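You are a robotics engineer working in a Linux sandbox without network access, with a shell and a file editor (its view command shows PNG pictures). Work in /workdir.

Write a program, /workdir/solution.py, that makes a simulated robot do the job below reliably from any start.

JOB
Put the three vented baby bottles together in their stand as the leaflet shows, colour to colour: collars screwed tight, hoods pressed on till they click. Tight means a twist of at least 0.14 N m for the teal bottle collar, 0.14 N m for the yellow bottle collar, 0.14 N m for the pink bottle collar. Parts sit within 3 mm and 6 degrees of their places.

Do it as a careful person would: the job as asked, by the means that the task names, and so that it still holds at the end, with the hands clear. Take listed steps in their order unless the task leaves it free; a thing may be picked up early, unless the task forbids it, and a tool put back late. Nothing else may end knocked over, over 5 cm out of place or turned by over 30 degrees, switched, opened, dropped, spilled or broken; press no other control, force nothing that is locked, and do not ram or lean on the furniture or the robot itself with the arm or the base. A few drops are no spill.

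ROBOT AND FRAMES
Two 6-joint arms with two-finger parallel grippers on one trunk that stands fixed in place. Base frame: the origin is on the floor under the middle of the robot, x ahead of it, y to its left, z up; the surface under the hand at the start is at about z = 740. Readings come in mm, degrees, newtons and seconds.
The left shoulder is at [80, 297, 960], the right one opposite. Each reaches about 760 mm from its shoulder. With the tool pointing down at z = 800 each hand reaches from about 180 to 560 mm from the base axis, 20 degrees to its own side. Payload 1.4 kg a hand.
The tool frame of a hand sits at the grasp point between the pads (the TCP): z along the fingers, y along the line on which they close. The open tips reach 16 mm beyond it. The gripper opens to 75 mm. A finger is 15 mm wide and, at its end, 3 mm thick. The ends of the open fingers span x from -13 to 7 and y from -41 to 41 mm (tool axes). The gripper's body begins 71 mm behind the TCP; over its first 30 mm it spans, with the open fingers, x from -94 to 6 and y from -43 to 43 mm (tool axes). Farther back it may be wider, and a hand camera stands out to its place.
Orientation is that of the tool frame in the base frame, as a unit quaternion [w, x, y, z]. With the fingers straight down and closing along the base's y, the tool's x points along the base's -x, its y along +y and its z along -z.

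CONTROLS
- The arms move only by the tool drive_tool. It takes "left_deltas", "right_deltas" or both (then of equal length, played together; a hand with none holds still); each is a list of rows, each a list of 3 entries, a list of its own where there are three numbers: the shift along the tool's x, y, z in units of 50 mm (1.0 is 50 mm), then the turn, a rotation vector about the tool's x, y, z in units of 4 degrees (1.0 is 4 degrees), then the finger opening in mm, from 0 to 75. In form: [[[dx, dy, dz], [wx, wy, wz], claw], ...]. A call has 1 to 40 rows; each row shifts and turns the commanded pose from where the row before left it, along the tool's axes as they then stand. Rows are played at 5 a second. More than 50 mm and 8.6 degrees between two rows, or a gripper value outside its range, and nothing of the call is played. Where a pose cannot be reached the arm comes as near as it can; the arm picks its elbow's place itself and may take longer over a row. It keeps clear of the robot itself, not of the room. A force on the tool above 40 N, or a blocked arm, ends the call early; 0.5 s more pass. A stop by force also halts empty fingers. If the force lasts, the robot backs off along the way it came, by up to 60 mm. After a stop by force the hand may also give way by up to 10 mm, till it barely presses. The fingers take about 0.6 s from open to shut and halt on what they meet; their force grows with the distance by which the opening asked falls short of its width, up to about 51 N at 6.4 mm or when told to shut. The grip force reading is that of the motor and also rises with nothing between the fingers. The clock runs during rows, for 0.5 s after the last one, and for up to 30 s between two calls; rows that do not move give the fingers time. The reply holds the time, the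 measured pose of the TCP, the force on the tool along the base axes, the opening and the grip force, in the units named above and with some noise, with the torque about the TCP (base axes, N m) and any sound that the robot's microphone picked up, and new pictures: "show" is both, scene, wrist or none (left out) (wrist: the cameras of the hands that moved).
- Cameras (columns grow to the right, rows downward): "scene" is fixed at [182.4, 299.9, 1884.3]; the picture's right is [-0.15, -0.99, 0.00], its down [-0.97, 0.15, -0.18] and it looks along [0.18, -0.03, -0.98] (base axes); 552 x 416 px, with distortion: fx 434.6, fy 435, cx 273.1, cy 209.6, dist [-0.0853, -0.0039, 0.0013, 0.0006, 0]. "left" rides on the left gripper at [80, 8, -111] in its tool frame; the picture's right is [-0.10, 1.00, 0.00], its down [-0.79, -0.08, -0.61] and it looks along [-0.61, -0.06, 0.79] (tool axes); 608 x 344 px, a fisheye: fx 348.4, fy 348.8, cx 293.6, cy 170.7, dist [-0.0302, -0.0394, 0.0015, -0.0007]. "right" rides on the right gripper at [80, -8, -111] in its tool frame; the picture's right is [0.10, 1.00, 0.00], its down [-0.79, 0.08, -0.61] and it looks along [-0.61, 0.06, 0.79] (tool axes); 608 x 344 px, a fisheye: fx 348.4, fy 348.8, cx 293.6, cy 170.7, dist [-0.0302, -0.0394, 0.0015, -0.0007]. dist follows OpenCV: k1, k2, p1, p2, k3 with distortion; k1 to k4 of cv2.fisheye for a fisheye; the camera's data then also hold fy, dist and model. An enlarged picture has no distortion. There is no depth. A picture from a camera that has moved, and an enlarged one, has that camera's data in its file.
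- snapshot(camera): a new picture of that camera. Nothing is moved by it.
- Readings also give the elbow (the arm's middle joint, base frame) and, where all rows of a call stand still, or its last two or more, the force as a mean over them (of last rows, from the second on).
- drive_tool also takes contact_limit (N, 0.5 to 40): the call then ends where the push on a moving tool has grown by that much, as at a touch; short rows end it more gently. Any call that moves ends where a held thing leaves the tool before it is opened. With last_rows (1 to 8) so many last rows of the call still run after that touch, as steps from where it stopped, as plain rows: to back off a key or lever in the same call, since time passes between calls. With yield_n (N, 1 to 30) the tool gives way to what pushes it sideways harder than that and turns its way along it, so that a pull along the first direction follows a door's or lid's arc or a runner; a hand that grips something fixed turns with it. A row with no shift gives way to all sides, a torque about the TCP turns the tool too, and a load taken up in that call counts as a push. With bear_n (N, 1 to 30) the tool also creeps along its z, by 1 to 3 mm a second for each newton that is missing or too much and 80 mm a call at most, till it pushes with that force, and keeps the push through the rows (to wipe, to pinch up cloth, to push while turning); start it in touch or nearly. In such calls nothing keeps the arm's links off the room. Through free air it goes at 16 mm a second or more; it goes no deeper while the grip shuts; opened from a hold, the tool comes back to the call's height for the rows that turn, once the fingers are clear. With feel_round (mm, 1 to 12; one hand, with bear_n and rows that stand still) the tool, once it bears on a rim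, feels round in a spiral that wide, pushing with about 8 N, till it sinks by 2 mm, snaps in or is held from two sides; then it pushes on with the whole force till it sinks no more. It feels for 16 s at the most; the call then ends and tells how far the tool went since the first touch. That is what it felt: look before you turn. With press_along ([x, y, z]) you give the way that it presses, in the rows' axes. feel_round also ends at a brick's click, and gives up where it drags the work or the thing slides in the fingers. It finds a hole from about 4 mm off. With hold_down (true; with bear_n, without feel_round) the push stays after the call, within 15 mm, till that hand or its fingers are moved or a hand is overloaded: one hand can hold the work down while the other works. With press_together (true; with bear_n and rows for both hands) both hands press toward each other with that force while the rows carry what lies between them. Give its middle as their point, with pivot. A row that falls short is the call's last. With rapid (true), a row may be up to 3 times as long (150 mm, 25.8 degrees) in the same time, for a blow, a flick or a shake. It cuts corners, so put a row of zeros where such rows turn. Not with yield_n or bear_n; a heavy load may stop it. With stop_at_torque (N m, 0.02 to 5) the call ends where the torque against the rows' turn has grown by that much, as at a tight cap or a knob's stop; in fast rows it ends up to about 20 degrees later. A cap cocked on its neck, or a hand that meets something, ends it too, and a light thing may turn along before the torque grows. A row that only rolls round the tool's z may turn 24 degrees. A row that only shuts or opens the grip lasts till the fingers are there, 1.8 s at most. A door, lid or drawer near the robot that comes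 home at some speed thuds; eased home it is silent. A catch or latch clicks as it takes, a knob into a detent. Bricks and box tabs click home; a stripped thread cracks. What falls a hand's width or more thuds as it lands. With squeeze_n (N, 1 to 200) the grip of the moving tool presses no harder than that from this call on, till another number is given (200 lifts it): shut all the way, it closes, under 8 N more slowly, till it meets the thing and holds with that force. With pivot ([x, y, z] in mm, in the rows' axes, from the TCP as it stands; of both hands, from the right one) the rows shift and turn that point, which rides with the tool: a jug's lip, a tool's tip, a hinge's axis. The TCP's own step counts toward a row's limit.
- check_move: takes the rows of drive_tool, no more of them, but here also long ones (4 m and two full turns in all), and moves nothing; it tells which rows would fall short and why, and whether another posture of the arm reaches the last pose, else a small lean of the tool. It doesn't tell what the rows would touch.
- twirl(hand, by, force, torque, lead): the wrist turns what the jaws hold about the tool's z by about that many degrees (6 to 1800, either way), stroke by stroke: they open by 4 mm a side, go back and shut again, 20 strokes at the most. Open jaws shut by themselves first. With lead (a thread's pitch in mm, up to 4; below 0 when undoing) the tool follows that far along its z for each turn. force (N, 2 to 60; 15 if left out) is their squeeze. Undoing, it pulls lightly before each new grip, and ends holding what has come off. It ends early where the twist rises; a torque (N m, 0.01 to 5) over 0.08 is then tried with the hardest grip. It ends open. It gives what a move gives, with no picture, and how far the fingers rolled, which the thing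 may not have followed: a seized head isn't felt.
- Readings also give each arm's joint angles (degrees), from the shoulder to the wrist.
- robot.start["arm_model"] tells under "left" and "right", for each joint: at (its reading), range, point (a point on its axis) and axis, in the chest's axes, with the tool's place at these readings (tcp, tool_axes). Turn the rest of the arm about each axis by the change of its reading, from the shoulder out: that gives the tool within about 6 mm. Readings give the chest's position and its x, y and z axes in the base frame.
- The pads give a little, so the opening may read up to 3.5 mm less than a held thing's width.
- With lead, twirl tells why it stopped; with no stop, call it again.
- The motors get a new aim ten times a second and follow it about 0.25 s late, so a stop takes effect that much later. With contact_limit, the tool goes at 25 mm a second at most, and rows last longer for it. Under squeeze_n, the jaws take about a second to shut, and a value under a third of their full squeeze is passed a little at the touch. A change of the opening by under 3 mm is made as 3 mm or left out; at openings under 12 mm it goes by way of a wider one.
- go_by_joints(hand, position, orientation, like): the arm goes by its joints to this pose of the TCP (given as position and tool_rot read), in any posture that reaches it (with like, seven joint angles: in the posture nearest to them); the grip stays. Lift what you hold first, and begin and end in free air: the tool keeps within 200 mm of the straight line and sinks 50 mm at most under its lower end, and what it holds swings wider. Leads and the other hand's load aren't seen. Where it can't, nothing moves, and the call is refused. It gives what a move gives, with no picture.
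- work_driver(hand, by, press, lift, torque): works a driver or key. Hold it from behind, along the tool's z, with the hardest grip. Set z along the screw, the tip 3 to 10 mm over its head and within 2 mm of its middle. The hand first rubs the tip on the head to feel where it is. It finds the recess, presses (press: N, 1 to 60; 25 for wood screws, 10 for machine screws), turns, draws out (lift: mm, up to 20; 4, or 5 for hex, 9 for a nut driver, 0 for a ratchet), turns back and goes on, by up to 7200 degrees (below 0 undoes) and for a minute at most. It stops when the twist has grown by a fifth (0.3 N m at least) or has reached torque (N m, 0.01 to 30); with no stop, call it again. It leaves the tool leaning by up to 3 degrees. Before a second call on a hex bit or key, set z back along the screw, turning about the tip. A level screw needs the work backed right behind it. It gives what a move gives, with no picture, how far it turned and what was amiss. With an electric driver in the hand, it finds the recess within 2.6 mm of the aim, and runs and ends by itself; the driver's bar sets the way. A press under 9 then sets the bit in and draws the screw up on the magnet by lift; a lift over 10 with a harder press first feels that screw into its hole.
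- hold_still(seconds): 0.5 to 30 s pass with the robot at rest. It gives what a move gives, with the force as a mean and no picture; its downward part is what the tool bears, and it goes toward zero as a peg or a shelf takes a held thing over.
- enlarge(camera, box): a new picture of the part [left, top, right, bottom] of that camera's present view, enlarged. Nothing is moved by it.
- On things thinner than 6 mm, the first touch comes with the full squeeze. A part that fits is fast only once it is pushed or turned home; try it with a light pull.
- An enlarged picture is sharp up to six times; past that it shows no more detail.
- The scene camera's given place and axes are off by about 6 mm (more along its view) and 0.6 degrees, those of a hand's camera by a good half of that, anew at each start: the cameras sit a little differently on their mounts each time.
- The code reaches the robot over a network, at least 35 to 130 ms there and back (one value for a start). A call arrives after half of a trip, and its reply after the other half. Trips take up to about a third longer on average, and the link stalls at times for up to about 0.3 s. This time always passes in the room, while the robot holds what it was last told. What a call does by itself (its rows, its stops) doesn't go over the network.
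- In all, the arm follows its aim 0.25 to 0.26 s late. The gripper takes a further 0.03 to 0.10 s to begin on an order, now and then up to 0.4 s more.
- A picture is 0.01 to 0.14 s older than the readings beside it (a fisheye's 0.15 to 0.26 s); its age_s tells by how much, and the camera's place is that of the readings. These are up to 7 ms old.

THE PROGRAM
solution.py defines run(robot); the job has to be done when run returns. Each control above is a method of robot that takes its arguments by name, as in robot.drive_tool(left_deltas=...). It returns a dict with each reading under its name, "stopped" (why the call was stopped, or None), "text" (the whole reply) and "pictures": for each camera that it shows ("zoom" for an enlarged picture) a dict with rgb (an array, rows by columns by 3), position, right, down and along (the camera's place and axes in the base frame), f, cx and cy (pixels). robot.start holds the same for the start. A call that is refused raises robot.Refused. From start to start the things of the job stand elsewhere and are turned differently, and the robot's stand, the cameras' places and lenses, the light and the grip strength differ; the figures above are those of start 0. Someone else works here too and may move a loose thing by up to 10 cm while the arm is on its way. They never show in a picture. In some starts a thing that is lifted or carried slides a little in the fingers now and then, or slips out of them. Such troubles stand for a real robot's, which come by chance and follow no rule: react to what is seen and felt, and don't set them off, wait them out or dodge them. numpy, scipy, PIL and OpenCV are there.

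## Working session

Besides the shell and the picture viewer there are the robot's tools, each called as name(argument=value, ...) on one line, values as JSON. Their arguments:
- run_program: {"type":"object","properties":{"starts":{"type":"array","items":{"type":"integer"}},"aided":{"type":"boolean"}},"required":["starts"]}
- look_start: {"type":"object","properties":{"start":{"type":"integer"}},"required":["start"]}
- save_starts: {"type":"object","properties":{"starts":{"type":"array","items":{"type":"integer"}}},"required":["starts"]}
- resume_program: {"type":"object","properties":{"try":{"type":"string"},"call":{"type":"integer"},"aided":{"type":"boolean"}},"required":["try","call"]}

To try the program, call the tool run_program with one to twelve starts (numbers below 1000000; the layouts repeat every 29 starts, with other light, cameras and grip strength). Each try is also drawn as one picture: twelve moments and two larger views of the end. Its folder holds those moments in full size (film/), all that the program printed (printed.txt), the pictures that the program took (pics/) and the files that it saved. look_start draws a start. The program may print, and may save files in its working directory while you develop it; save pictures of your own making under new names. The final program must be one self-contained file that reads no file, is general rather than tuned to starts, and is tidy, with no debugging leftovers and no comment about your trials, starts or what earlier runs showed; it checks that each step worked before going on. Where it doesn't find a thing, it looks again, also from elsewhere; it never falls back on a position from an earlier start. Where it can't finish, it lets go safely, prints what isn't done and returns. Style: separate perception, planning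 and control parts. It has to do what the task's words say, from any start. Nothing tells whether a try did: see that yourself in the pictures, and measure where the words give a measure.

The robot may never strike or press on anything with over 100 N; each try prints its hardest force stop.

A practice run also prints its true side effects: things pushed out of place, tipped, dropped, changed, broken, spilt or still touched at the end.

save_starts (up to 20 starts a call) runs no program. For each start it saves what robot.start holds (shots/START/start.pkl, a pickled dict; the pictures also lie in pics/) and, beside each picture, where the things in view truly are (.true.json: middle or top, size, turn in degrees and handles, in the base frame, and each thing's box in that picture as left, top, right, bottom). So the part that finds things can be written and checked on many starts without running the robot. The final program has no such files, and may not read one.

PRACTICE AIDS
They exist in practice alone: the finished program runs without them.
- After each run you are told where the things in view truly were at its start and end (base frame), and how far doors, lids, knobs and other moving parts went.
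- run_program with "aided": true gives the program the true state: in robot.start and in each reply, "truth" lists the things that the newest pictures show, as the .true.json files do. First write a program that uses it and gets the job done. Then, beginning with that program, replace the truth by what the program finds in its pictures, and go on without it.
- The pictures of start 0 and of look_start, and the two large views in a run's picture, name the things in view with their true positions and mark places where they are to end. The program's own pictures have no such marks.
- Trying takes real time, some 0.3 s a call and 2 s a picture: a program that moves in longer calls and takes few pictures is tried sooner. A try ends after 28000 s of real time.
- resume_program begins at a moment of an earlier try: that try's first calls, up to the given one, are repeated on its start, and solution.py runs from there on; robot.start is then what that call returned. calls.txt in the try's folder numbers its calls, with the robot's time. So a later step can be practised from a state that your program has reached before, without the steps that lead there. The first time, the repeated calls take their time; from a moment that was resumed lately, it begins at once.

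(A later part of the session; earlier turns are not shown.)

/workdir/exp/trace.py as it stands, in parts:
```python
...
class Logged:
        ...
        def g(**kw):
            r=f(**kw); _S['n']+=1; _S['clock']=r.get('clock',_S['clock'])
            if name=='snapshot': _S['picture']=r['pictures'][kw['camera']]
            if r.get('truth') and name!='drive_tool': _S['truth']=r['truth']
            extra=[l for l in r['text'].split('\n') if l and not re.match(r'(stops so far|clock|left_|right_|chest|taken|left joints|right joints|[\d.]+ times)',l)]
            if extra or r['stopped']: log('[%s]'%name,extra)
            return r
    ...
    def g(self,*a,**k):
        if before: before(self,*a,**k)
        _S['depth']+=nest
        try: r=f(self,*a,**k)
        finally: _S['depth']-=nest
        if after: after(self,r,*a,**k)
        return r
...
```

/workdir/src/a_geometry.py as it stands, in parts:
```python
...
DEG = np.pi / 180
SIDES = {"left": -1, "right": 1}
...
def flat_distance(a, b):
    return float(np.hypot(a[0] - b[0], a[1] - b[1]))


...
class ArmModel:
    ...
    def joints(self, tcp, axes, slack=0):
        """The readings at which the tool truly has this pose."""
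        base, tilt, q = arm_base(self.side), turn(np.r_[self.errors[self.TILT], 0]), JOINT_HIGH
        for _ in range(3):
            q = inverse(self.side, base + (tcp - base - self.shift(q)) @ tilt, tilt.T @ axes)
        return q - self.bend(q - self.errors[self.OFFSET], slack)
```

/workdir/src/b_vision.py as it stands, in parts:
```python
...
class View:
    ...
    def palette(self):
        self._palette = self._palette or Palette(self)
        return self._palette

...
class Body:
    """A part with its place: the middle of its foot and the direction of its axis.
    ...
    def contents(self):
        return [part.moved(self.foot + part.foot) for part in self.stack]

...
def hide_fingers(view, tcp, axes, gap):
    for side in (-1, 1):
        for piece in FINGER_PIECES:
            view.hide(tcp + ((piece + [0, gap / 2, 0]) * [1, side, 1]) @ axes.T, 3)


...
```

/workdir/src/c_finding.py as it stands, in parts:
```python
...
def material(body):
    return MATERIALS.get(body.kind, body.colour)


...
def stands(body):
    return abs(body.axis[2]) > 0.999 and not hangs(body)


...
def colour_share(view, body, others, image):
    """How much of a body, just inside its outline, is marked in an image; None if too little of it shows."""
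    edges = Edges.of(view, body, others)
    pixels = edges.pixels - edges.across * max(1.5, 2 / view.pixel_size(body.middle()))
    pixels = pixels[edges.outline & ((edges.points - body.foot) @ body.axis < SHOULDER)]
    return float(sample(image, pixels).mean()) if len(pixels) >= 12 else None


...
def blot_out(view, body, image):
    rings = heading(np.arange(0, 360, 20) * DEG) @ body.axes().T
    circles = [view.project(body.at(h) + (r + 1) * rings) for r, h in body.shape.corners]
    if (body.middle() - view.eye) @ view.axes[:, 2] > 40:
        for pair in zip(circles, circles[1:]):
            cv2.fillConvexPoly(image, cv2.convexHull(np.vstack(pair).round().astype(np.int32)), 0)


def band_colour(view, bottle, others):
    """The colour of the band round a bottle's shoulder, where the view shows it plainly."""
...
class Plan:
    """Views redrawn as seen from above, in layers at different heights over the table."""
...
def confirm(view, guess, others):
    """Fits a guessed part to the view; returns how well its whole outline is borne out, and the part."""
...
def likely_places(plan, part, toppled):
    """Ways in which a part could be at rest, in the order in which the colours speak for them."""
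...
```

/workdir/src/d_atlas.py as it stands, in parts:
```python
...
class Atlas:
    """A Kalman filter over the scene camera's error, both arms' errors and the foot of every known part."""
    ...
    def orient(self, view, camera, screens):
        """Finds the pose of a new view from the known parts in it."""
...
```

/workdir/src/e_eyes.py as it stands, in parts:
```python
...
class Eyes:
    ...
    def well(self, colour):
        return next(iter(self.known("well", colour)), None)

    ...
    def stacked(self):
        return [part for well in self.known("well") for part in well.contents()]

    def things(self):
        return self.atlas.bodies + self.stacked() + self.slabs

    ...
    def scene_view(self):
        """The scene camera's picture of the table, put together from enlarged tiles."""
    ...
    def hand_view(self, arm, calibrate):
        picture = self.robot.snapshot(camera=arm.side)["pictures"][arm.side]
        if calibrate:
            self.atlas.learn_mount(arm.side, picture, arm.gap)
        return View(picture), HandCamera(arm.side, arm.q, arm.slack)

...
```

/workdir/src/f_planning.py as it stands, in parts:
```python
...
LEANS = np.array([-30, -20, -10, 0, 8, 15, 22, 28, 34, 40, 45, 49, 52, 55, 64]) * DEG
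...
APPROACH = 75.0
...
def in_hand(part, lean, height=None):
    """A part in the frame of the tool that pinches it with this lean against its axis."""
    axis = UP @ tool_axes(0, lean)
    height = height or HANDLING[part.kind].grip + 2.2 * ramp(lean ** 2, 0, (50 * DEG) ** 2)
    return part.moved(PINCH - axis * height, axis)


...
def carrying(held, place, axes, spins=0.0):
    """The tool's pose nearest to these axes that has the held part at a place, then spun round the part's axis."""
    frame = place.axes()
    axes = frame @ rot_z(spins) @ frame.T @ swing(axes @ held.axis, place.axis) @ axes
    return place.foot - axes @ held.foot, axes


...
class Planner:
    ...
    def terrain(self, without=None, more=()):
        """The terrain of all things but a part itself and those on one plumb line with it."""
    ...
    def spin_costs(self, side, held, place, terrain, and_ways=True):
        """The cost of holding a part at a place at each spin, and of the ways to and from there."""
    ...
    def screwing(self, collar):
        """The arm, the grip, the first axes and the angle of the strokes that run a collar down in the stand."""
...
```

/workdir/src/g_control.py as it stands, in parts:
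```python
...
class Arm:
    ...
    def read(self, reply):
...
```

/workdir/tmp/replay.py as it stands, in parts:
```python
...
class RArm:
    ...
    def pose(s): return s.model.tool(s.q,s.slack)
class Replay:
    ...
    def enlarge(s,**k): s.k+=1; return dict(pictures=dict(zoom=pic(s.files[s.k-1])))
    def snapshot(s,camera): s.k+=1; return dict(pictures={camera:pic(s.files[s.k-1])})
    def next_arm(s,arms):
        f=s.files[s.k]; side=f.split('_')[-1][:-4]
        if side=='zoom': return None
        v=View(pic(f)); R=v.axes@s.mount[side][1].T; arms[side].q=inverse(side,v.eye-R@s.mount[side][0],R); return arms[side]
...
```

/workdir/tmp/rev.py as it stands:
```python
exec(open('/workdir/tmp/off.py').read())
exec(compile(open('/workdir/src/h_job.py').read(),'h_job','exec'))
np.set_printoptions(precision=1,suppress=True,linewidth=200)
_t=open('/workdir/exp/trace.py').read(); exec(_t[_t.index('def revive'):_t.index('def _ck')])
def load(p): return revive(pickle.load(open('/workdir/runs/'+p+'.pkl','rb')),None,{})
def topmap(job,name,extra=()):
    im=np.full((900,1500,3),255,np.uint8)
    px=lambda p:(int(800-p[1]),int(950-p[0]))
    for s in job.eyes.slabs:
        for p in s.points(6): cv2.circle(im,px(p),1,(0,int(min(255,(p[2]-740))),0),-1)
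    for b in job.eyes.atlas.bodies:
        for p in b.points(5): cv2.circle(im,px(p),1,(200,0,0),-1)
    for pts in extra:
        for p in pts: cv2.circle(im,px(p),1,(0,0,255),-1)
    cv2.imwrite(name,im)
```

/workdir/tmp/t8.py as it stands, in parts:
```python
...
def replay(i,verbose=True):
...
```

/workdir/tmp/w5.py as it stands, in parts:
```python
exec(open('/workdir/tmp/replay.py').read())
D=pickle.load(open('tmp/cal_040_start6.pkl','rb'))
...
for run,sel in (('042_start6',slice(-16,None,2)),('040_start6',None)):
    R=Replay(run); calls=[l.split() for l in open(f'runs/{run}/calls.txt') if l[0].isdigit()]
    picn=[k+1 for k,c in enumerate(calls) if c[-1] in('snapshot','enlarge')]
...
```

View /workdir/tmp/a.png

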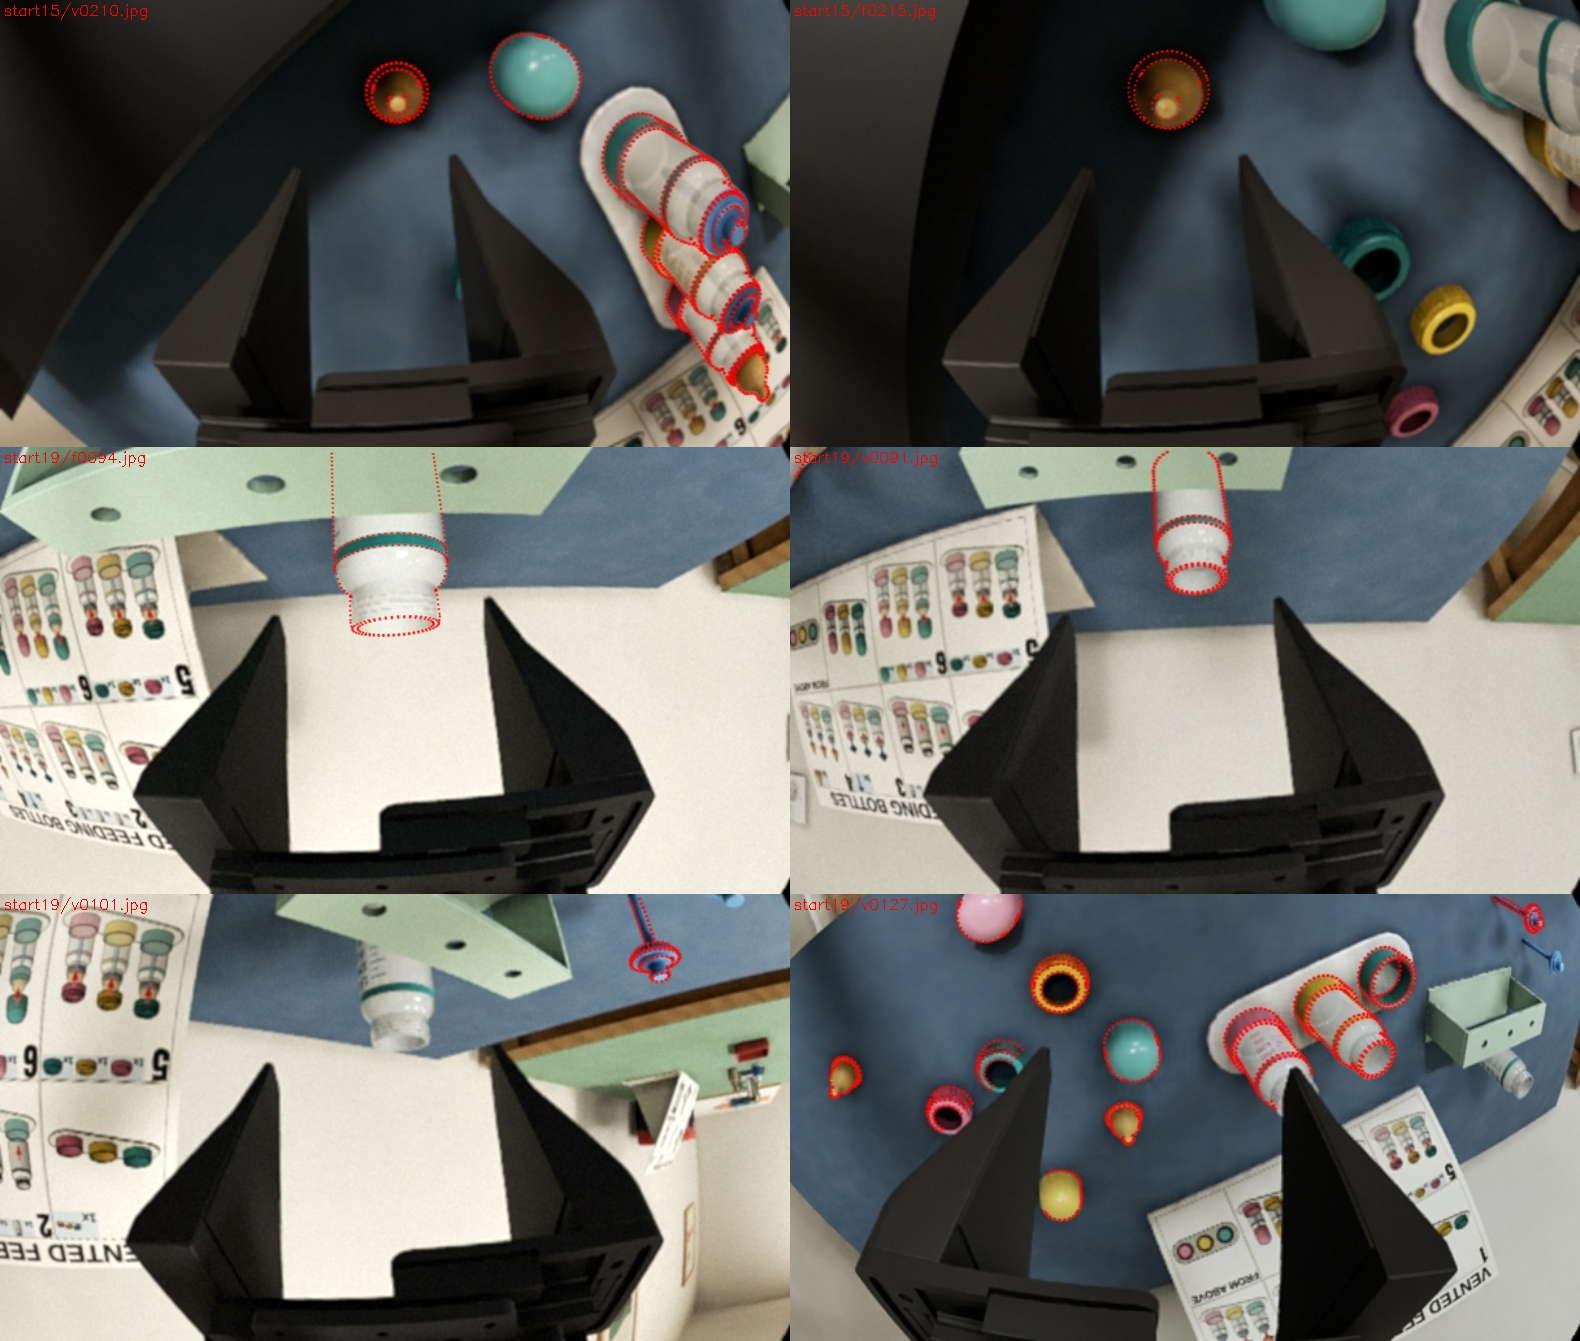

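```bash
cd /workdir && cat > tmp/w8.py <<'E'
exec(open('/workdir/tmp/replay.py').read())
run='043_start19'; R=Replay(run); calls=[l.split() for l in open(f'runs/{run}/calls.txt') if l[0].isdigit()]
picn=[k+1 for k,c in enumerate(calls) if c[-1] in('snapshot','enlarge')]
J=load(run+'/ck0097'); E=J.eyes; E.robot=R; A=J.rig.arms; print([x.frame for x in E.slabs[4:]])
R.k=picn.index(99)
while R.k<len(picn) and picn[R.k]<132:
    n=picn[R.k]; arm=R.next_arm(A)
    view,cam=E.hand_view(arm,False) if arm else E.scene_view()
    view.eye,view.axes=cam.pose(E.atlas.state[Atlas.COLUMNS[cam.name]])
    if arm: hide_fingers(view,*arm.pose(),arm.gap)
    E.atlas.orient(view,cam,E.things())
    b=Body('bottle',None,[703.7,357.5,740]); q,f=confirm(view,b,E.things())
    plan=Plan([view]); known=E.atlas.bodies+E.stacked()
    for k in known: blot_out(view,k,plan.maps[0][material(k)])
    ranks=[next((i for i,g in enumerate(likely_places(plan,b,t)) if stands(g) and flat_distance(g.foot,b.foot)<12),None) for t in (False,True)]
    print(n,cam.name,'confirm %.2f'%q,'share',colour_share(view,f,E.things(),view.palette().maps['white']),'band',band_colour(view,f,E.things()),'rank',ranks)
J=load('043_start15/ck0365'); P=J.planner; c=J.eyes.well('pink').contents()[-1]
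side,held,axes,stroke=P.screwing(c); tcp,ax=carrying(held,c,axes); m=J.rig.arms[side].model
print(side,np.arccos(-held.axis[2])/DEG,stroke/DEG,m.joints(tcp,ax)/DEG,m.joints(tcp-APPROACH*ax[:,2],ax)/DEG)
t=P.terrain(c)
for side in SIDES:
    for lean in LEANS[LEANS>0]:
        h=in_hand(c,lean); cost,axes,a=P.stroke(side,h,c,t); w,ax=P.spin_costs(side,h,c,t); i=np.abs(ax-axes).sum((1,2)).argmin(); print(side,'%.0f cost %.1f stroke %.0f ways start %.1f end %.1f'%(lean/DEG,cost,a/DEG,w[i],w[(i+round(a/6/DEG))%60]))
E
python3 tmp/w8.py
```

```text
[array([[833.4,  27.4, 870. ],
       [ 71.4,   9.4, 130. ],
       [-27.4, 208.2,   0. ]]), array([[836.4,  27.8, 742. ],
       [ 74.4,   9.8,   0. ],
       [-27.4, 208.2,   0. ]])]
99 left confirm 0.75 share 0.7001948952674866 band teal rank [None, None]
101 left confirm 0.58 share 0.4216148555278778 band teal rank [None, None]
103 left confirm 0.82 share 0.8314390182495117 band teal rank [8, 191]
105 scene confirm 0.93 share 0.6065676212310791 band teal rank [7, 107]
112 left confirm 0.75 share 0.6609970927238464 band teal rank [None, 141]
114 left confirm 0.81 share 0.4955877959728241 band teal rank [None, None]
116 left confirm 0.74 share 0.6405681371688843 band teal rank [9, 101]
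118 left confirm 0.62 share 0.5852763056755066 band teal rank [None, None]
120 left confirm 0.86 share 0.667396068572998 band teal rank [None, None]
122 left confirm 0.71 share 0.6557132601737976 band teal rank [None, None]
125 right confirm 0.00 share None band None rank [None, None]
127 right confirm 0.84 share 0.6143760085105896 band teal rank [None, None]
129 right confirm 0.00 share None band None rank [None, None]
131 right confirm 0.00 share None band None rank [None, None]
left 14.999999999999995 150.0 [-15.6  51.2  55.5  70.9 -14.5 -73. ] [-17.8  52.8  35.8  89.5 -14.6 -75.3]
left 8 cost 4.4 stroke 150 ways start inf end inf
left 15 cost 3.8 stroke 150 ways start inf end inf
left 22 cost 4.0 stroke 150 ways start 7.1 end inf
left 28 cost 6.2 stroke 78 ways start 0.3 end 2.3
left 34 cost 7.5 stroke 78 ways start 1.4 end 2.0
left 40 cost 11.3 stroke 78 ways start 1.0 end 11.0
left 45 cost 16.8 stroke 36 ways start 7.0 end inf
left 49 cost 13.4 stroke 36 ways start 3.4 end inf
left 52 cost 13.5 stroke 36 ways start 3.5 end inf
left 55 cost 17.1 stroke 36 ways start 7.4 end inf
left 64 cost 24.1 stroke 24 ways start 8.3 end inf
right 8 cost inf stroke 0 ways start inf end inf
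right 15 cost inf stroke 0 ways start inf end inf
right 22 cost inf stroke 0 ways start inf end inf
right 28 cost inf stroke 0 ways start inf end inf
right 34 cost inf stroke 0 ways start inf end inf
right 40 cost inf stroke 0 ways start inf end inf
right 45 cost inf stroke 0 ways start inf end inf
right 49 cost 308.8 stroke 48 ways start inf end inf
right 52 cost 36.8 stroke 24 ways start 18.8 end inf
right 55 cost 26.5 stroke 24 ways start inf end 7.0
right 64 cost 19.0 stroke 24 ways start 15.0 end 2.6
```

```bash
cd /workdir && wc -l src/*.py && cat src/a_geometry.py src/b_vision.py
```

```text
   196 src/a_geometry.py
   364 src/b_vision.py
   294 src/c_finding.py
   163 src/d_atlas.py
   245 src/e_eyes.py
   314 src/f_planning.py
   181 src/g_control.py
   456 src/h_job.py
  2213 total
import collections
import contextlib
import copy
import functools
import itertools

import cv2
import numpy as np
from scipy.linalg import block_diag
from scipy.spatial.transform import Rotation

# ======================================================================================
# Geometry: rotations and the arms' kinematics. Lengths are in mm, angles in radians.
# ======================================================================================

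TABLE = 740.0
UP = np.array([0.0, 0.0, 1.0])
DEG = np.pi / 180
SIDES = {"left": -1, "right": 1}
POINTING_DOWN = np.diag([-1.0, 1.0, -1.0])
UPPER_ARM = 264.0
FOREARM = np.array([245.0, 0.0, 60.0])
WRIST_LINK = 74.0
WRIST_TO_TCP = np.array([44.0, 0.0, 166.3])
PINCH = np.array([1.5, 0.0, 11.0])
WIDEST = 75.0
JOINT_LOW = np.array([-110, -70, 27, -83, -80, -112]) * DEG
JOINT_HIGH = np.array([110, 110, 165, 84, 80, 112]) * DEG


def rot(axis, angle):
    """Rotation matrices about one of the three axes, for an angle or an array of angles."""
    i, j = (axis + 1) % 3, (axis + 2) % 3
    matrix = np.zeros(np.shape(angle) + (3, 3))
    matrix[..., axis, axis] = 1
    matrix[..., i, i] = matrix[..., j, j] = np.cos(angle)
    matrix[..., j, i] = np.sin(angle)
    matrix[..., i, j] = -matrix[..., j, i]
    return matrix


rot_x, rot_y, rot_z = (functools.partial(rot, axis) for axis in range(3))


def turn(vector):
    """The rotation matrix of a rotation vector."""
    return cv2.Rodrigues(np.array(vector, float))[0]


def turn_of(matrix):
    """The rotation vector of a rotation matrix."""
    return Rotation.from_matrix(matrix).as_rotvec()


def unit(v):
    return v / (np.linalg.norm(v, axis=-1, keepdims=True) + 1e-12)


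def swing(a, b):
    """The shortest rotation that takes direction a to direction b."""
    return turn(unit(np.cross(a, b) + [1e-9, 0, 0]) * angle_between(a, b))


def angle_between(a, b):
    return np.arctan2(np.linalg.norm(np.cross(a, b)), np.dot(a, b))


def heading(azimuth):
    return rot_z(azimuth)[..., 0]


def flat_distance(a, b):
    return float(np.hypot(a[0] - b[0], a[1] - b[1]))


def tool_axes(azimuth, lean):
    """The tool with its jaws closing level and its fingers leaning from plumb toward the azimuth."""
    return rot_z(azimuth) @ rot_y(-lean) @ POINTING_DOWN


def arm_base(side):
    return np.array([60.0, -300.0 * SIDES[side], 960.0])


def skeleton(side, q):
    """Shoulder, elbow, pitch joint, wrist point, TCP and tool axes of the ideal arm."""
    q = np.moveaxis(q, -1, 0)
    plane = rot_z(q[0])
    shoulder = arm_base(side) + plane[..., 0] * 20
    elbow = shoulder + (plane @ rot_y(q[1]))[..., 2] * UPPER_ARM
    pitch_joint = elbow + plane @ rot_y(q[1] + q[2] - np.pi / 2) @ FOREARM
    link = plane @ rot_y(q[1] + q[2] + q[3] - np.pi)
    wrist = pitch_joint - link[..., 2] * WRIST_LINK
    axes = link @ rot_x(-q[4]) @ rot_z(-q[5]) @ POINTING_DOWN
    return shoulder, elbow, pitch_joint, wrist, wrist + axes @ WRIST_TO_TCP, axes


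def forward(side, q):
    return skeleton(side, q)[4:]


def inverse(side, tcp, axes):
    """Joint angles of the ideal arm with its elbow up; not a number beyond its reach."""
    wrist = tcp - axes @ WRIST_TO_TCP - arm_base(side)
    azimuth = np.arctan2(wrist[..., 1], wrist[..., 0])
    hand = rot_z(-azimuth) @ axes @ POINTING_DOWN
    pitch, sway = np.arctan2(hand[..., 0, 2], hand[..., 2, 2]), np.arcsin(np.clip(hand[..., 1, 2], -1, 1))
    rolled = rot_x(sway) @ rot_y(-pitch) @ hand
    out = np.hypot(wrist[..., 0], wrist[..., 1]) + np.sin(pitch) * WRIST_LINK - 20
    up = wrist[..., 2] + np.cos(pitch) * WRIST_LINK
    cosine = (UPPER_ARM ** 2 + out ** 2 + up ** 2 - FOREARM @ FOREARM) / (2 * UPPER_ARM * np.hypot(out, up))
    shoulder = np.arctan2(out, up) - np.arccos(np.where(np.abs(cosine) < 1, cosine, np.nan))
    forearm = np.arctan2(np.cos(shoulder) * UPPER_ARM - up, out - np.sin(shoulder) * UPPER_ARM)
    elbow = forearm + np.arctan2(FOREARM[2], FOREARM[0]) + np.pi / 2 - shoulder
    return np.stack([azimuth, shoulder, elbow, pitch + np.pi - shoulder - elbow, sway,
                     -np.arctan2(rolled[..., 1, 0], rolled[..., 0, 0])], -1)


def freedom(q):
    """How far the joint nearest to one of its limits is from it; negative where there are no such angles."""
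    return np.nan_to_num(np.minimum(q - JOINT_LOW, JOINT_HIGH - q).min(-1), nan=-1)


def jacobian(side, q, point=None):
    """How a point riding with the tool (rows 0-2) and the tool's turn (rows 3-5) follow the joints."""
    shoulder, elbow, pitch_joint, wrist, tcp, axes = skeleton(side, q)
    across = rot_z(q[0])[:, 1]
    sway_axis = -(rot_z(q[0]) @ rot_y(q[1] + q[2] + q[3] - np.pi))[:, 0]
    joint_axes = np.array([UP, across, across, across, sway_axis, axes[:, 2]])
    pivots = np.array([arm_base(side), shoulder, elbow, pitch_joint, wrist, wrist])
    return np.vstack([np.cross(joint_axes, (tcp if point is None else point) - pivots).T, joint_axes.T])


def weight_torques(side, q):
    """Roughly the torque (N m) with which the arm's own weight loads each joint."""
    shoulder, elbow, pitch_joint, wrist, _, axes = skeleton(side, q)
    masses = np.array([1.5, 1.0, 0.45, 1.1])
    centres = np.stack([(shoulder + elbow) / 2, (elbow + pitch_joint) / 2, wrist, wrist + 70 * axes[..., 2]], -2)
    plane, torques = rot_z(q[..., 0]), np.zeros(q.shape)
    for k, pivot in enumerate((shoulder, elbow, pitch_joint)):
        torques[..., k + 1] = ((centres[..., k:, :] - pivot[..., None, :]) @ plane)[..., 0] @ masses[k:]
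    torques[..., 4] = -70 * masses[3] * np.sin(q[..., 4]) * np.cos(q[..., 1:4].sum(-1) - np.pi)
    return torques * 9.81e-3


class ArmModel:
    """Where an arm and its camera truly are for given motor readings.

    The errors: 6 joint offsets, 4 flexes under weight, 6 plays, the base's shift (3) and tilt (2),
    and the camera mount's shift (3) and turn (3).
    """

    OFFSET, FLEX, PLAY = slice(0, 6), slice(6, 10), slice(10, 16)
    SHIFT, TILT, MOUNT = slice(16, 19), slice(19, 21), slice(21, 27)
    EXPECTED = np.r_[np.zeros(6), np.array([0, 0, 0.25, 1.4]) * DEG,
                     np.array([0.11, 0.08, 0.02, 0.04, 0.18, 0.07]) * DEG, 0, 0, 0, 0, -0.8 * DEG, np.zeros(6)]
    SPREAD = np.r_[np.array([1.5, 1.5, 1.5, 3, 3, 3, 0.06, 0.1, 0.4, 0.8]) * DEG, np.full(6, 0.06 * DEG),
                   12, 12, 5, 0.7 * DEG, 0.7 * DEG, 4, 3, 4, np.full(3, 0.4 * DEG)]

    def __init__(self, side, errors=None):
        self.side = side
        self.errors = self.EXPECTED.copy() if errors is None else errors
        s = SIDES[side]
        u, _, v = np.linalg.svd(np.array([[0.098 * s, 0.995, 0], [-0.787, 0.078 * s, -0.612],
                                          [-0.609, 0.06 * s, 0.791]]).T)
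        self.nominal_mount = np.array([80.5, -8.0 * s, -111.0]), u @ v

    def bend(self, q, slack):
        e = self.errors
        return e[self.OFFSET] + np.r_[0, e[self.FLEX], 0] * weight_torques(self.side, q) - e[self.PLAY] * slack

    def mount(self):
        e = self.errors[self.MOUNT]
        return self.nominal_mount[0] + e[:3], turn(e[3:]) @ self.nominal_mount[1]

    def shift(self, q):
        """The base's shift as it shows at the hand: along a stretched arm only so much of it does."""
        along = (rot_z(q[..., 0]) @ rot_y(q[..., 1] + q[..., 2] / 2 - 7 * DEG))[..., 2]
        outward, most = along @ self.errors[self.SHIFT], 39 * np.sin(q[..., 2] / 2 - 9 * DEG)
        return self.errors[self.SHIFT] + along * (np.clip(outward, -most, most) - outward)[..., None]

    def tool(self, q, slack=0):
        tcp, axes = forward(self.side, q + self.bend(q, slack))
        base, tilt = arm_base(self.side), turn(np.r_[self.errors[self.TILT], 0])
        return base + self.shift(q) + (tcp - base) @ tilt.T, tilt @ axes

    def camera(self, q, slack=0):
        (tcp, axes), (place, view) = self.tool(q, slack), self.mount()
        return tcp + axes @ place, axes @ view

    def joints(self, tcp, axes, slack=0):
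        """The readings at which the tool truly has this pose."""
        base, tilt, q = arm_base(self.side), turn(np.r_[self.errors[self.TILT], 0]), JOINT_HIGH
        for _ in range(3):
            q = inverse(self.side, base + (tcp - base - self.shift(q)) @ tilt, tilt.T @ axes)
        return q - self.bend(q - self.errors[self.OFFSET], slack)

# ======================================================================================
# Perception, part 1: pictures, the shapes of the parts, and fitting the one to the other.
# ======================================================================================

class View:
    """A picture and the pose of the camera that took it."""

    def __init__(self, picture):
        self.rgb = picture["rgb"]
        self.size = np.array(self.rgb.shape[1::-1])
        self.focal = np.array([picture["f"], picture.get("fy", picture["f"])])
        self.centre = np.array([picture["cx"], picture["cy"]])
        self.lens, self.distortion = picture.get("model"), picture.get("dist")
        self.eye = np.array(picture["position"], float)
        u, _, v = np.linalg.svd(np.array([picture["right"], picture["down"], picture["along"]]).T)
        self.axes = u @ v
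        self.lab = cv2.cvtColor(self.rgb.astype(np.float32) / 255, cv2.COLOR_RGB2Lab)
        self.hidden = np.zeros(self.rgb.shape[:2], np.float32)
        self._slopes = self._palette = None

    def project(self, points):
        return self.project_own((np.asarray(points, float) - self.eye) @ self.axes)

    def project_own(self, points):
        """Pixels of points given in the camera's own axes."""
        xy = points[..., :2] / np.maximum(points[..., 2:], 1e-3)
        r2, k = (xy ** 2).sum(-1, keepdims=True), self.distortion
        if self.lens == "fisheye":
            r = np.sqrt(r2) + 1e-9
            t = np.minimum(np.arctan(r), 1.25)
            xy = xy / r * t * (1 + t ** 2 * (k[0] + t ** 2 * (k[1] + t ** 2 * (k[2] + t ** 2 * k[3]))))
        elif self.lens == "radial":
            r2, x, y = np.minimum(r2, 1.5), xy[..., :1], xy[..., 1:]
            xy = xy * (1 + r2 * (k[0] + r2 * (k[1] + r2 * k[4]))) + np.concatenate(
                [2 * k[2] * x * y + k[3] * (r2 + 2 * x * x), k[2] * (r2 + 2 * y * y) + 2 * k[3] * x * y], -1)
        return xy * self.focal + self.centre

    def shift(self, step):
        self.eye, self.axes = self.eye + step[:3], turn(step[3:]) @ self.axes

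    def shows(self, pixels, margin=0):
        return ((pixels >= margin) & (pixels <= self.size - 1 - margin)).all(-1)

    def clear(self, pixels, margin=0):
        """Whether these pixels are in the picture and not covered by the robot."""
        return self.shows(pixels, margin) & (sample(self.hidden, pixels) < 0.1)

    def pixel_size(self, point):
        return np.linalg.norm(point - self.eye) / self.focal[0]

    def pull(self, points, normals):
        """How far each point's pixel moves along its normal for 1 mm along the three axes."""
        moved = self.project(points[:, None] + 0.01 * np.eye(3)) - self.project(points)[:, None]
        return np.einsum("nij,nj->ni", moved, normals) / 0.01

    def leverage(self, edges):
        """How far each edge's pixel moves across the edge for a shift and a turn of the camera."""
        pull = self.pull(edges.points, edges.across)
        return -np.hstack([pull, np.cross(edges.points - self.eye, pull)])

    def slopes(self):
        if self._slopes is None:
            smooth = cv2.GaussianBlur(self.lab, (0, 0), 1.2)
            self._slopes = cv2.Sobel(smooth, cv2.CV_32F, 1, 0) / 8, cv2.Sobel(smooth, cv2.CV_32F, 0, 1) / 8
        return self._slopes

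    def palette(self):
        self._palette = self._palette or Palette(self)
        return self._palette

    def hide(self, corners, margin):
        """Marks the convex body with these corners as covering the picture."""
        between = np.linspace(0, 1, 5)[:, None, None, None]
        points = (corners[:, None] * between + corners[None] * (1 - between)).reshape(-1, 3)
        points = points[(points - self.eye) @ self.axes[:, 2] > 10]
        if len(points):
            hull = cv2.convexHull(np.clip(self.project(points), -3000, 3000).astype(np.int32))
            cv2.fillConvexPoly(self.hidden, hull, 1.0)
            cv2.polylines(self.hidden, [hull], True, 1.0, 2 * margin + 1)


def sample(image, pixels):
    """The image's values at pixels of any array shape."""
    flat = np.asarray(pixels, np.float32).reshape(-1, 2)
    padded = np.zeros((len(flat) // 1024 + 1, 1024, 2), np.float32)
    padded.reshape(-1, 2)[:len(flat)] = flat
    values = cv2.remap(image, padded, None, cv2.INTER_LINEAR, borderMode=cv2.BORDER_REPLICATE)
    return values.reshape((-1,) + image.shape[2:])[:len(flat)].reshape(pixels.shape[:-1] + image.shape[2:])


INNER, SMOOTH, CREASE = -1, 0, 1


class Shape:
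    """A solid of revolution. Its profile runs (radius, height, kind of corner) out, up and in again."""

    def __init__(self, profile):
        profile = np.array(profile, float)
        self.corners, self.kinds = profile[:, :2], profile[:, 2]
        self.radius, self.height = self.corners.max(0)
        self.sides = np.roll(self.corners, -1, 0) - self.corners
        self.normals = unit(self.sides[:, ::-1] * [1, -1])
        section = np.zeros((int(self.height * 4) + 12, int(self.radius * 4) + 12), np.uint8)
        cv2.fillPoly(section, [np.round((self.corners * 4 + [0, 4]) * 16).astype(np.int32)], 1, shift=4)
        self.section = cv2.erode(section, np.ones((3, 3), np.uint8), borderType=cv2.BORDER_REPLICATE) > 0

    def contains(self, points):
        column = (np.hypot(points[..., 0], points[..., 1]) * 4 + 0.5).astype(int)
        row = (points[..., 2] * 4 + 4.5).astype(int)
        return self.section[np.clip(row, 0, len(self.section) - 1), np.minimum(column, self.section.shape[1] - 1)]

    def edges(self, eye, spacing):
        """Points, tangents and normals of the edges that face the eye, and which of them are outline."""
        away, bearing = np.hypot(eye[0], eye[1]) + 1e-9, np.arctan2(eye[1], eye[0])
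        rows = []
        for i, (r, h) in enumerate(self.corners):
            if self.kinds[i] == INNER:
                continue
            count = max(8, int(2 * np.pi * r / spacing))
            angles = (np.arange(count) + 0.5) * 2 * np.pi / count
            below, above = (n[0] * (away * np.cos(angles) - r) + n[1] * (eye[2] - h) > 0
                            for n in (self.normals[i - 1], self.normals[i]))
            keep = (below ^ above) | (below & above & (self.kinds[i] == CREASE))
            normal = unit(self.normals[i - 1] + self.normals[i])
            rows += [(r, h, a, *normal, 0, 1, 0, outline) for a, outline in zip(angles[keep], (below ^ above)[keep])]
            normal, side = self.normals[i], self.sides[i]
            if self.kinds[(i + 1) % len(self.kinds)] != INNER and normal[0] > 0.05:
                cosine = (normal[0] * r - normal[1] * (eye[2] - h)) / (normal[0] * away)
                count = int(np.linalg.norm(side) / spacing + 0.7) if abs(cosine) < 1 else 0
                rows += [(*(self.corners[i] + side * (k + 0.5) / count), sign * np.arccos(cosine), *normal,
                          side[0], 0, side[1], 1) for k in range(count) for sign in (-1, 1)]
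        r, h, angle, normal_out, normal_up, along_out, along_round, along_up, outline = np.array(rows).T[..., None]
        out = np.hstack([np.cos(angle + bearing), np.sin(angle + bearing), 0 * angle])
        tangents = unit(along_out * out + along_round * np.cross(UP, out) + along_up * UP)
        return r * out + h * UP, tangents, normal_out * out + normal_up * UP, outline[:, 0] > 0


SHAPES = {
    "well": Shape([(0, 0, INNER), (31, 0, INNER), (31, 7, CREASE), (31, 31.2, CREASE), (30.2, 32, SMOOTH),
                   (28.2, 32, SMOOTH), (26.8, 30, CREASE), (26.8, 8, CREASE), (0, 8, INNER)]),
    "bottle": Shape([(0, 0, INNER), (23.1, 0, SMOOTH), (26, 2.8, SMOOTH), (26.05, 74, CREASE), (26.1, 79.5, CREASE),
                     (23.8, 87.1, SMOOTH), (19.4, 92.1, SMOOTH), (19.8, 96.2, SMOOTH), (20, 105, SMOOTH),
                     (19.4, 108, CREASE), (17, 108, CREASE), (17, 92, INNER), (24, 80, INNER), (24, 3, INNER),
                     (0, 3, INNER)]),
    "vent": Shape([(0, 0, INNER), (3.9, 0, SMOOTH), (4, 67, CREASE), (14.6, 67, SMOOTH), (16.4, 69, SMOOTH),
                   (16.4, 72, CREASE), (19, 72, SMOOTH), (19, 74, CREASE), (13, 74, SMOOTH), (13, 76.5, CREASE),
                   (12, 77.5, SMOOTH), (7, 77.5, SMOOTH), (7, 85.9, CREASE), (6, 87, SMOOTH), (0, 87, INNER)]),
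    "teat": Shape([(0, 0, INNER), (19.1, 0, SMOOTH), (19.1, 2, CREASE), (15.2, 2, CREASE), (15.4, 12, SMOOTH),
                   (13.7, 19.1, SMOOTH), (8, 25.2, SMOOTH), (5, 29.9, SMOOTH), (5.7, 35.7, SMOOTH),
                   (4.6, 38.4, SMOOTH), (3.5, 39.8, SMOOTH), (0, 40, INNER)]),
    "collar": Shape([(21, 0, INNER), (24.6, 0, SMOOTH), (24.6, 13.8, CREASE), (22.6, 13.8, SMOOTH),
                     (22.6, 18.8, CREASE), (21.3, 20, SMOOTH), (16, 20.1, CREASE), (16, 17, INNER), (21, 17, INNER)]),
    "capped": Shape([(0, 0, INNER), (23.1, 0, SMOOTH), (26, 2.8, SMOOTH), (26.05, 74, CREASE), (26.1, 79.5, CREASE),
                     (23.8, 87.1, SMOOTH), (19.4, 92.1, SMOOTH), (19.8, 96, SMOOTH), (24.6, 96, CREASE),
                     (24.6, 109.8, CREASE), (22.6, 109.8, SMOOTH), (22.6, 114.8, CREASE), (21.3, 116, SMOOTH),
                     (15.3, 116, CREASE), (15.4, 122, SMOOTH), (13.7, 129.1, SMOOTH), (8, 135.2, SMOOTH),
                     (5, 139.9, SMOOTH), (5.7, 145.7, SMOOTH), (3.5, 149.8, SMOOTH), (0, 150, INNER)]),
    "hood": Shape([(0, 0, INNER), (25.2, 0, SMOOTH), (25.1, 21.7, SMOOTH), (23.5, 32, SMOOTH), (18.5, 40.3, SMOOTH),
                   (11.1, 44.4, SMOOTH), (0, 45, INNER)]),
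}


class Body:
    """A part with its place: the middle of its foot and the direction of its axis.

    A well also has a stack: the parts that are in it, placed relative to its foot.
    """

    def __init__(self, kind, colour, foot, axis=UP, stack=()):
        self.kind, self.colour, self.shape, self.stack = kind, colour, SHAPES[kind], stack
        self.foot, self.axis = np.array(foot, float), np.array(axis, float)

    def __repr__(self):
        return f"{self.colour} {self.kind}" if self.colour else self.kind

    def at(self, height):
        return self.foot + self.axis * height

    def middle(self):
        return self.at(self.shape.height / 2)

    def axes(self):
        return swing(UP, self.axis)

    def moved(self, foot, axis=None):
        return Body(self.kind, self.colour, foot, self.axis if axis is None else axis, self.stack)

    def carried(self, origin, axes):
        """This body, given in a frame, in the coordinates in which that frame is given."""
        return self.moved(origin + axes @ self.foot, axes @ self.axis)

    def within(self, origin, axes):
        return self.moved((self.foot - origin) @ axes, self.axis @ axes)

    def contents(self):
        return [part.moved(self.foot + part.foot) for part in self.stack]

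    def points(self, spacing):
        """Points all over the surface."""
        outer = self.shape.corners[self.shape.kinds != INNER]
        profile = np.vstack([np.linspace(a, b, int(np.linalg.norm(b - a) / spacing) + 1, endpoint=False)
                             for a, b in zip(outer, outer[1:])] + [outer[-1:]])
        out = heading(np.linspace(0, 2 * np.pi, int(2 * np.pi * self.shape.radius / spacing), endpoint=False))
        return self.foot + (profile[:, :1, None] * out + profile[:, 1:, None] * UP).reshape(-1, 3) @ self.axes().T

    def screens(self, points, eye):
        """Which of the points this body hides from the eye."""
        rays, to_middle = unit(eye - points), self.middle() - points
        bound = np.hypot(self.shape.radius, self.shape.height / 2)
        nearest = (to_middle * rays).sum(1)
        crossing = ((to_middle ** 2).sum(1) - nearest ** 2 < bound ** 2) & (nearest > -bound)
        if crossing.any():
            steps, axes = nearest[crossing, None] + np.arange(-bound, bound), self.axes()
            trail = ((points[crossing] - self.foot)[:, None] + steps[..., None] * rays[crossing, None]) @ axes
            crossing[crossing] = (self.shape.contains(trail) & (steps > 0.5)).any(1)
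        return crossing


class Edges:
    """Points on edges in space, with their pixels and their directions in a view."""

    def __init__(self, view, points, tangents, outward, outline):
        self.points, self.outline = points, outline
        self.pixels = view.project(points)
        self.along = unit(view.project(points + 0.1 * tangents) - self.pixels)
        across = self.along[:, ::-1] * [1, -1]
        flipped = ((view.project(points + 0.1 * outward) - self.pixels) * across).sum(1) < 0
        self.across = np.where(flipped[:, None], -across, across)

    @staticmethod
    def of(view, body, others=(), spacing=4.0, unscreened=False, squash=np.eye(3)):
        """The edges of a body that a view can show, some pixels apart; squash is how a grip deforms it."""
        axes = body.axes()
        points, tangents, outward, outline = body.shape.edges((view.eye - body.foot) @ axes,
                                                              spacing * view.pixel_size(body.middle()))
        points, tangents, outward = points @ axes.T, tangents @ axes.T @ squash, outward @ axes.T
        probes, points = body.foot + points + 0.3 * outward, body.foot + points @ squash
        seen = unscreened | view.clear(view.project(points), 3) & ((points - view.eye) @ view.axes[:, 2] > 20)
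        for screen in (body, *body.contents(), *others):
            seen[seen] = ~screen.screens(probes[seen], view.eye)
        return Edges(view, points[seen], tangents[seen], outward[seen], outline[seen])

    def __len__(self):
        return len(self.points)

    def only(self, chosen):
        part = copy.copy(self)
        vars(part).update({name: values[chosen] for name, values in vars(self).items()})
        return part

    @staticmethod
    def joined(parts):
        whole = copy.copy(parts[0])
        vars(whole).update({name: np.concatenate([vars(part)[name] for part in parts]) for name in vars(whole)})
        return whole

    def match(self, view, reach):
        """For each point, how far off the picture's edge lies (pixels) and how plain that edge is (0 to 1)."""
        steps = np.arange(-reach - 1.5, reach + 1.51, 0.5)
        lines = self.pixels[:, None] + steps[:, None] * self.across[:, None]
        colours = sum(sample(view.lab, lines + k * self.along[:, None]) for k in (-1, 0, 1)) / 3
        slope, steps = np.linalg.norm(colours[:, 4:] - colours[:, :-4], axis=2), steps[2:-2]
        peaks = (slope[:, 1:-1] >= slope[:, :-2]) & (slope[:, 1:-1] > slope[:, 2:])
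        merit = peaks * np.sqrt(slope[:, 1:-1]) * np.exp(-0.5 * (steps[1:-1] / reach) ** 2)
        best, each = merit.argmax(1) + 1, np.arange(len(self))
        before, peak, after = slope[each, best - 1], slope[each, best], slope[each, best + 1]
        offsets = steps[best] + 0.25 * (before - after) / np.minimum(before - 2 * peak + after, -1e-6)
        return np.clip(offsets, -reach, reach), np.clip((peak - 2.5) / 8, 0, 1) * (merit.max(1) > 0)

    def evidence(self, view, pixels):
        """The mean strength (0 to 1) of the picture's edges across these edges, were they at these pixels."""
        slope_x, slope_y = (sample(s, pixels) for s in view.slopes())
        across = np.linalg.norm(slope_x * self.across[:, :1] + slope_y * self.across[:, 1:], axis=-1)
        along = np.linalg.norm(slope_x * self.along[:, :1] + slope_y * self.along[:, 1:], axis=-1)
        weights = np.where(self.outline, 1.0, 0.5)
        return (np.clip(across - along, 0, 4) * view.clear(pixels)) @ weights / (4 * weights.sum())


def robust_step(design, offsets, weights, scale, prior, prior_pull):
    """One outlier-proof least-squares step; returns it and the information that the data gave."""
    step = np.zeros(design.shape[1])
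    for _ in range(4):
        trusted = weights / (1 + ((offsets - design @ step) / scale) ** 2)
        information = design.T @ (design * trusted[:, None])
        step = np.linalg.solve(information + prior, design.T @ (trusted * offsets) + prior @ prior_pull)
    return step, information


class Fit:
    """A body fitted to a view. quality is the share of its outline that the picture bears out."""

    def __init__(self, view, guess, others=(), spread=(3, 3, 3), sway=0.0, reaches=(5, 3, 2, 1.5), pivot=None,
                 squash=np.eye(3)):
        self.body, self.quality, self.count, self.shown = guess.moved(guess.foot), 0.0, 0, 0.0
        prior, total = np.diag(1 / np.r_[spread, np.full(3, max(sway, 1e-5))] ** 2), np.zeros(6)
        pivot = guess.shape.height / 2 if pivot is None else pivot
        for reach in reaches:
            edges = Edges.of(view, self.body, others, squash=squash)
            if edges.outline.sum() < 8:
                return
            offsets, weights = edges.match(view, reach)
            pull, centre = view.pull(edges.points, edges.across), self.body.at(pivot)
            design = np.hstack([pull, np.cross(edges.points - centre, pull)])
            step, self.information = robust_step(design, offsets, weights * np.where(edges.outline, 1, 0.4),
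                                                 reach / 3, prior, -total)
            total += step
            axis = turn(step[3:]) @ self.body.axis
            self.body = guess.moved(centre + step[:3] - axis * pivot, axis)
        agrees = (np.abs(offsets - design @ step) < 0.8) * np.minimum(2 * weights, 1)
        self.count, self.quality = int(edges.outline.sum()), float(agrees[edges.outline].mean())
        self.shown = self.count / Edges.of(view, self.body, unscreened=True).outline.sum()

    def scatter(self, view):
        """The covariance of the fitted middle: what the edges leave open plus what the shape may be off."""
        ray = self.body.middle() - view.eye
        return (np.linalg.inv(self.information[:3, :3] + 1e-3 * np.eye(3)) / self.quality ** 2
                + np.outer(ray, ray) * 0.008 ** 2 + np.eye(3) * (0.15 + 0.3 * view.pixel_size(view.eye + ray)) ** 2)


def mosaic(tiles):
    """One picture put together from enlarged pictures of the same camera."""
    f = min(tile["f"] for tile in tiles)
    corners = np.array([(np.array(corner) - [tile["cx"], tile["cy"]]) * f / tile["f"] for tile in tiles
                        for corner in ((0, 0), tile["rgb"].shape[1::-1])])
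    centre, size = -corners.min(0), np.ptp(corners, axis=0).astype(int)
    rgb = np.zeros((size[1], size[0], 3), np.uint8)
    for tile in tiles:
        scale = f / tile["f"]
        warp = np.c_[np.eye(2) * scale, centre - np.array([tile["cx"], tile["cy"]]) * scale]
        cv2.warpAffine(tile["rgb"], warp, tuple(size), rgb, cv2.INTER_LINEAR, cv2.BORDER_TRANSPARENT)
    return dict(tiles[0], rgb=rgb, f=f, cx=centre[0], cy=centre[1])


FINGER_OUTLINE = np.array([(7, 23.8, -50.9), (6.8, 16.6, -32.7), (6.9, 10.1, -17.7), (6.6, 7.5, -10.4),
                           (6.7, 2.9, 15.3), (7, 1.8, 15.9), (6, 0, 16.1), (-4.3, 0, 15.9), (-17.6, 0, 1),
                           (-37.4, 1.4, -20.7)])
FINGER_PIECES = [np.array(corners, float) for corners in (
    [(7, 0, 16), (7, 2.8, 16), (-4.3, 0, 16), (7, 7.5, -10), (-27, 0, -10), (7, 0, -10)],
    [(7, 7.5, -10), (-27, 0, -10), (7, 0, -10), (7, 27, -56), (7, 0, -56), (-66, 0, -50)],
    [(8, 28, -54), (8, -50, -62), (-92, -50, -62), (-92, 28, -54), (8, 28, -90), (8, -50, -90)])]


def hide_fingers(view, tcp, axes, gap):
    for side in (-1, 1):
        for piece in FINGER_PIECES:
            view.hide(tcp + ((piece + [0, gap / 2, 0]) * [1, side, 1]) @ axes.T, 3)


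def fit_mount(view, gap):
    """Moves a view that is posed in its tool's frame until the open fingers fit; returns the information gained."""
    sides = [(a + (b - a) * t, b - a) for a, b in zip(FINGER_OUTLINE, FINGER_OUTLINE[1:])
             for t in np.arange(0.8, np.linalg.norm(b - a), 1.6) / np.linalg.norm(b - a)]
    points, tangents = np.array(sides).transpose(1, 0, 2) + [[[0, gap / 2, 0]], [[0, 0, 0]]]
    points, tangents = np.vstack([points, points * [1, -1, 1]]), unit(np.vstack([tangents, tangents * [1, -1, 1]]))
    prior, total = np.diag(1 / ArmModel.SPREAD[ArmModel.MOUNT] ** 2), np.zeros(6)
    for reach in (20, 14, 10, 6, 4, 2, 2):
        edges = Edges(view, points, tangents, tangents, np.ones(len(points), bool))
        offsets, weights = edges.match(view, reach)
        step, information = robust_step(view.leverage(edges), offsets, weights * view.shows(edges.pixels, 3),
                                        reach / 3, prior, -total)
        view.shift(step)
        total += step
    return information
```

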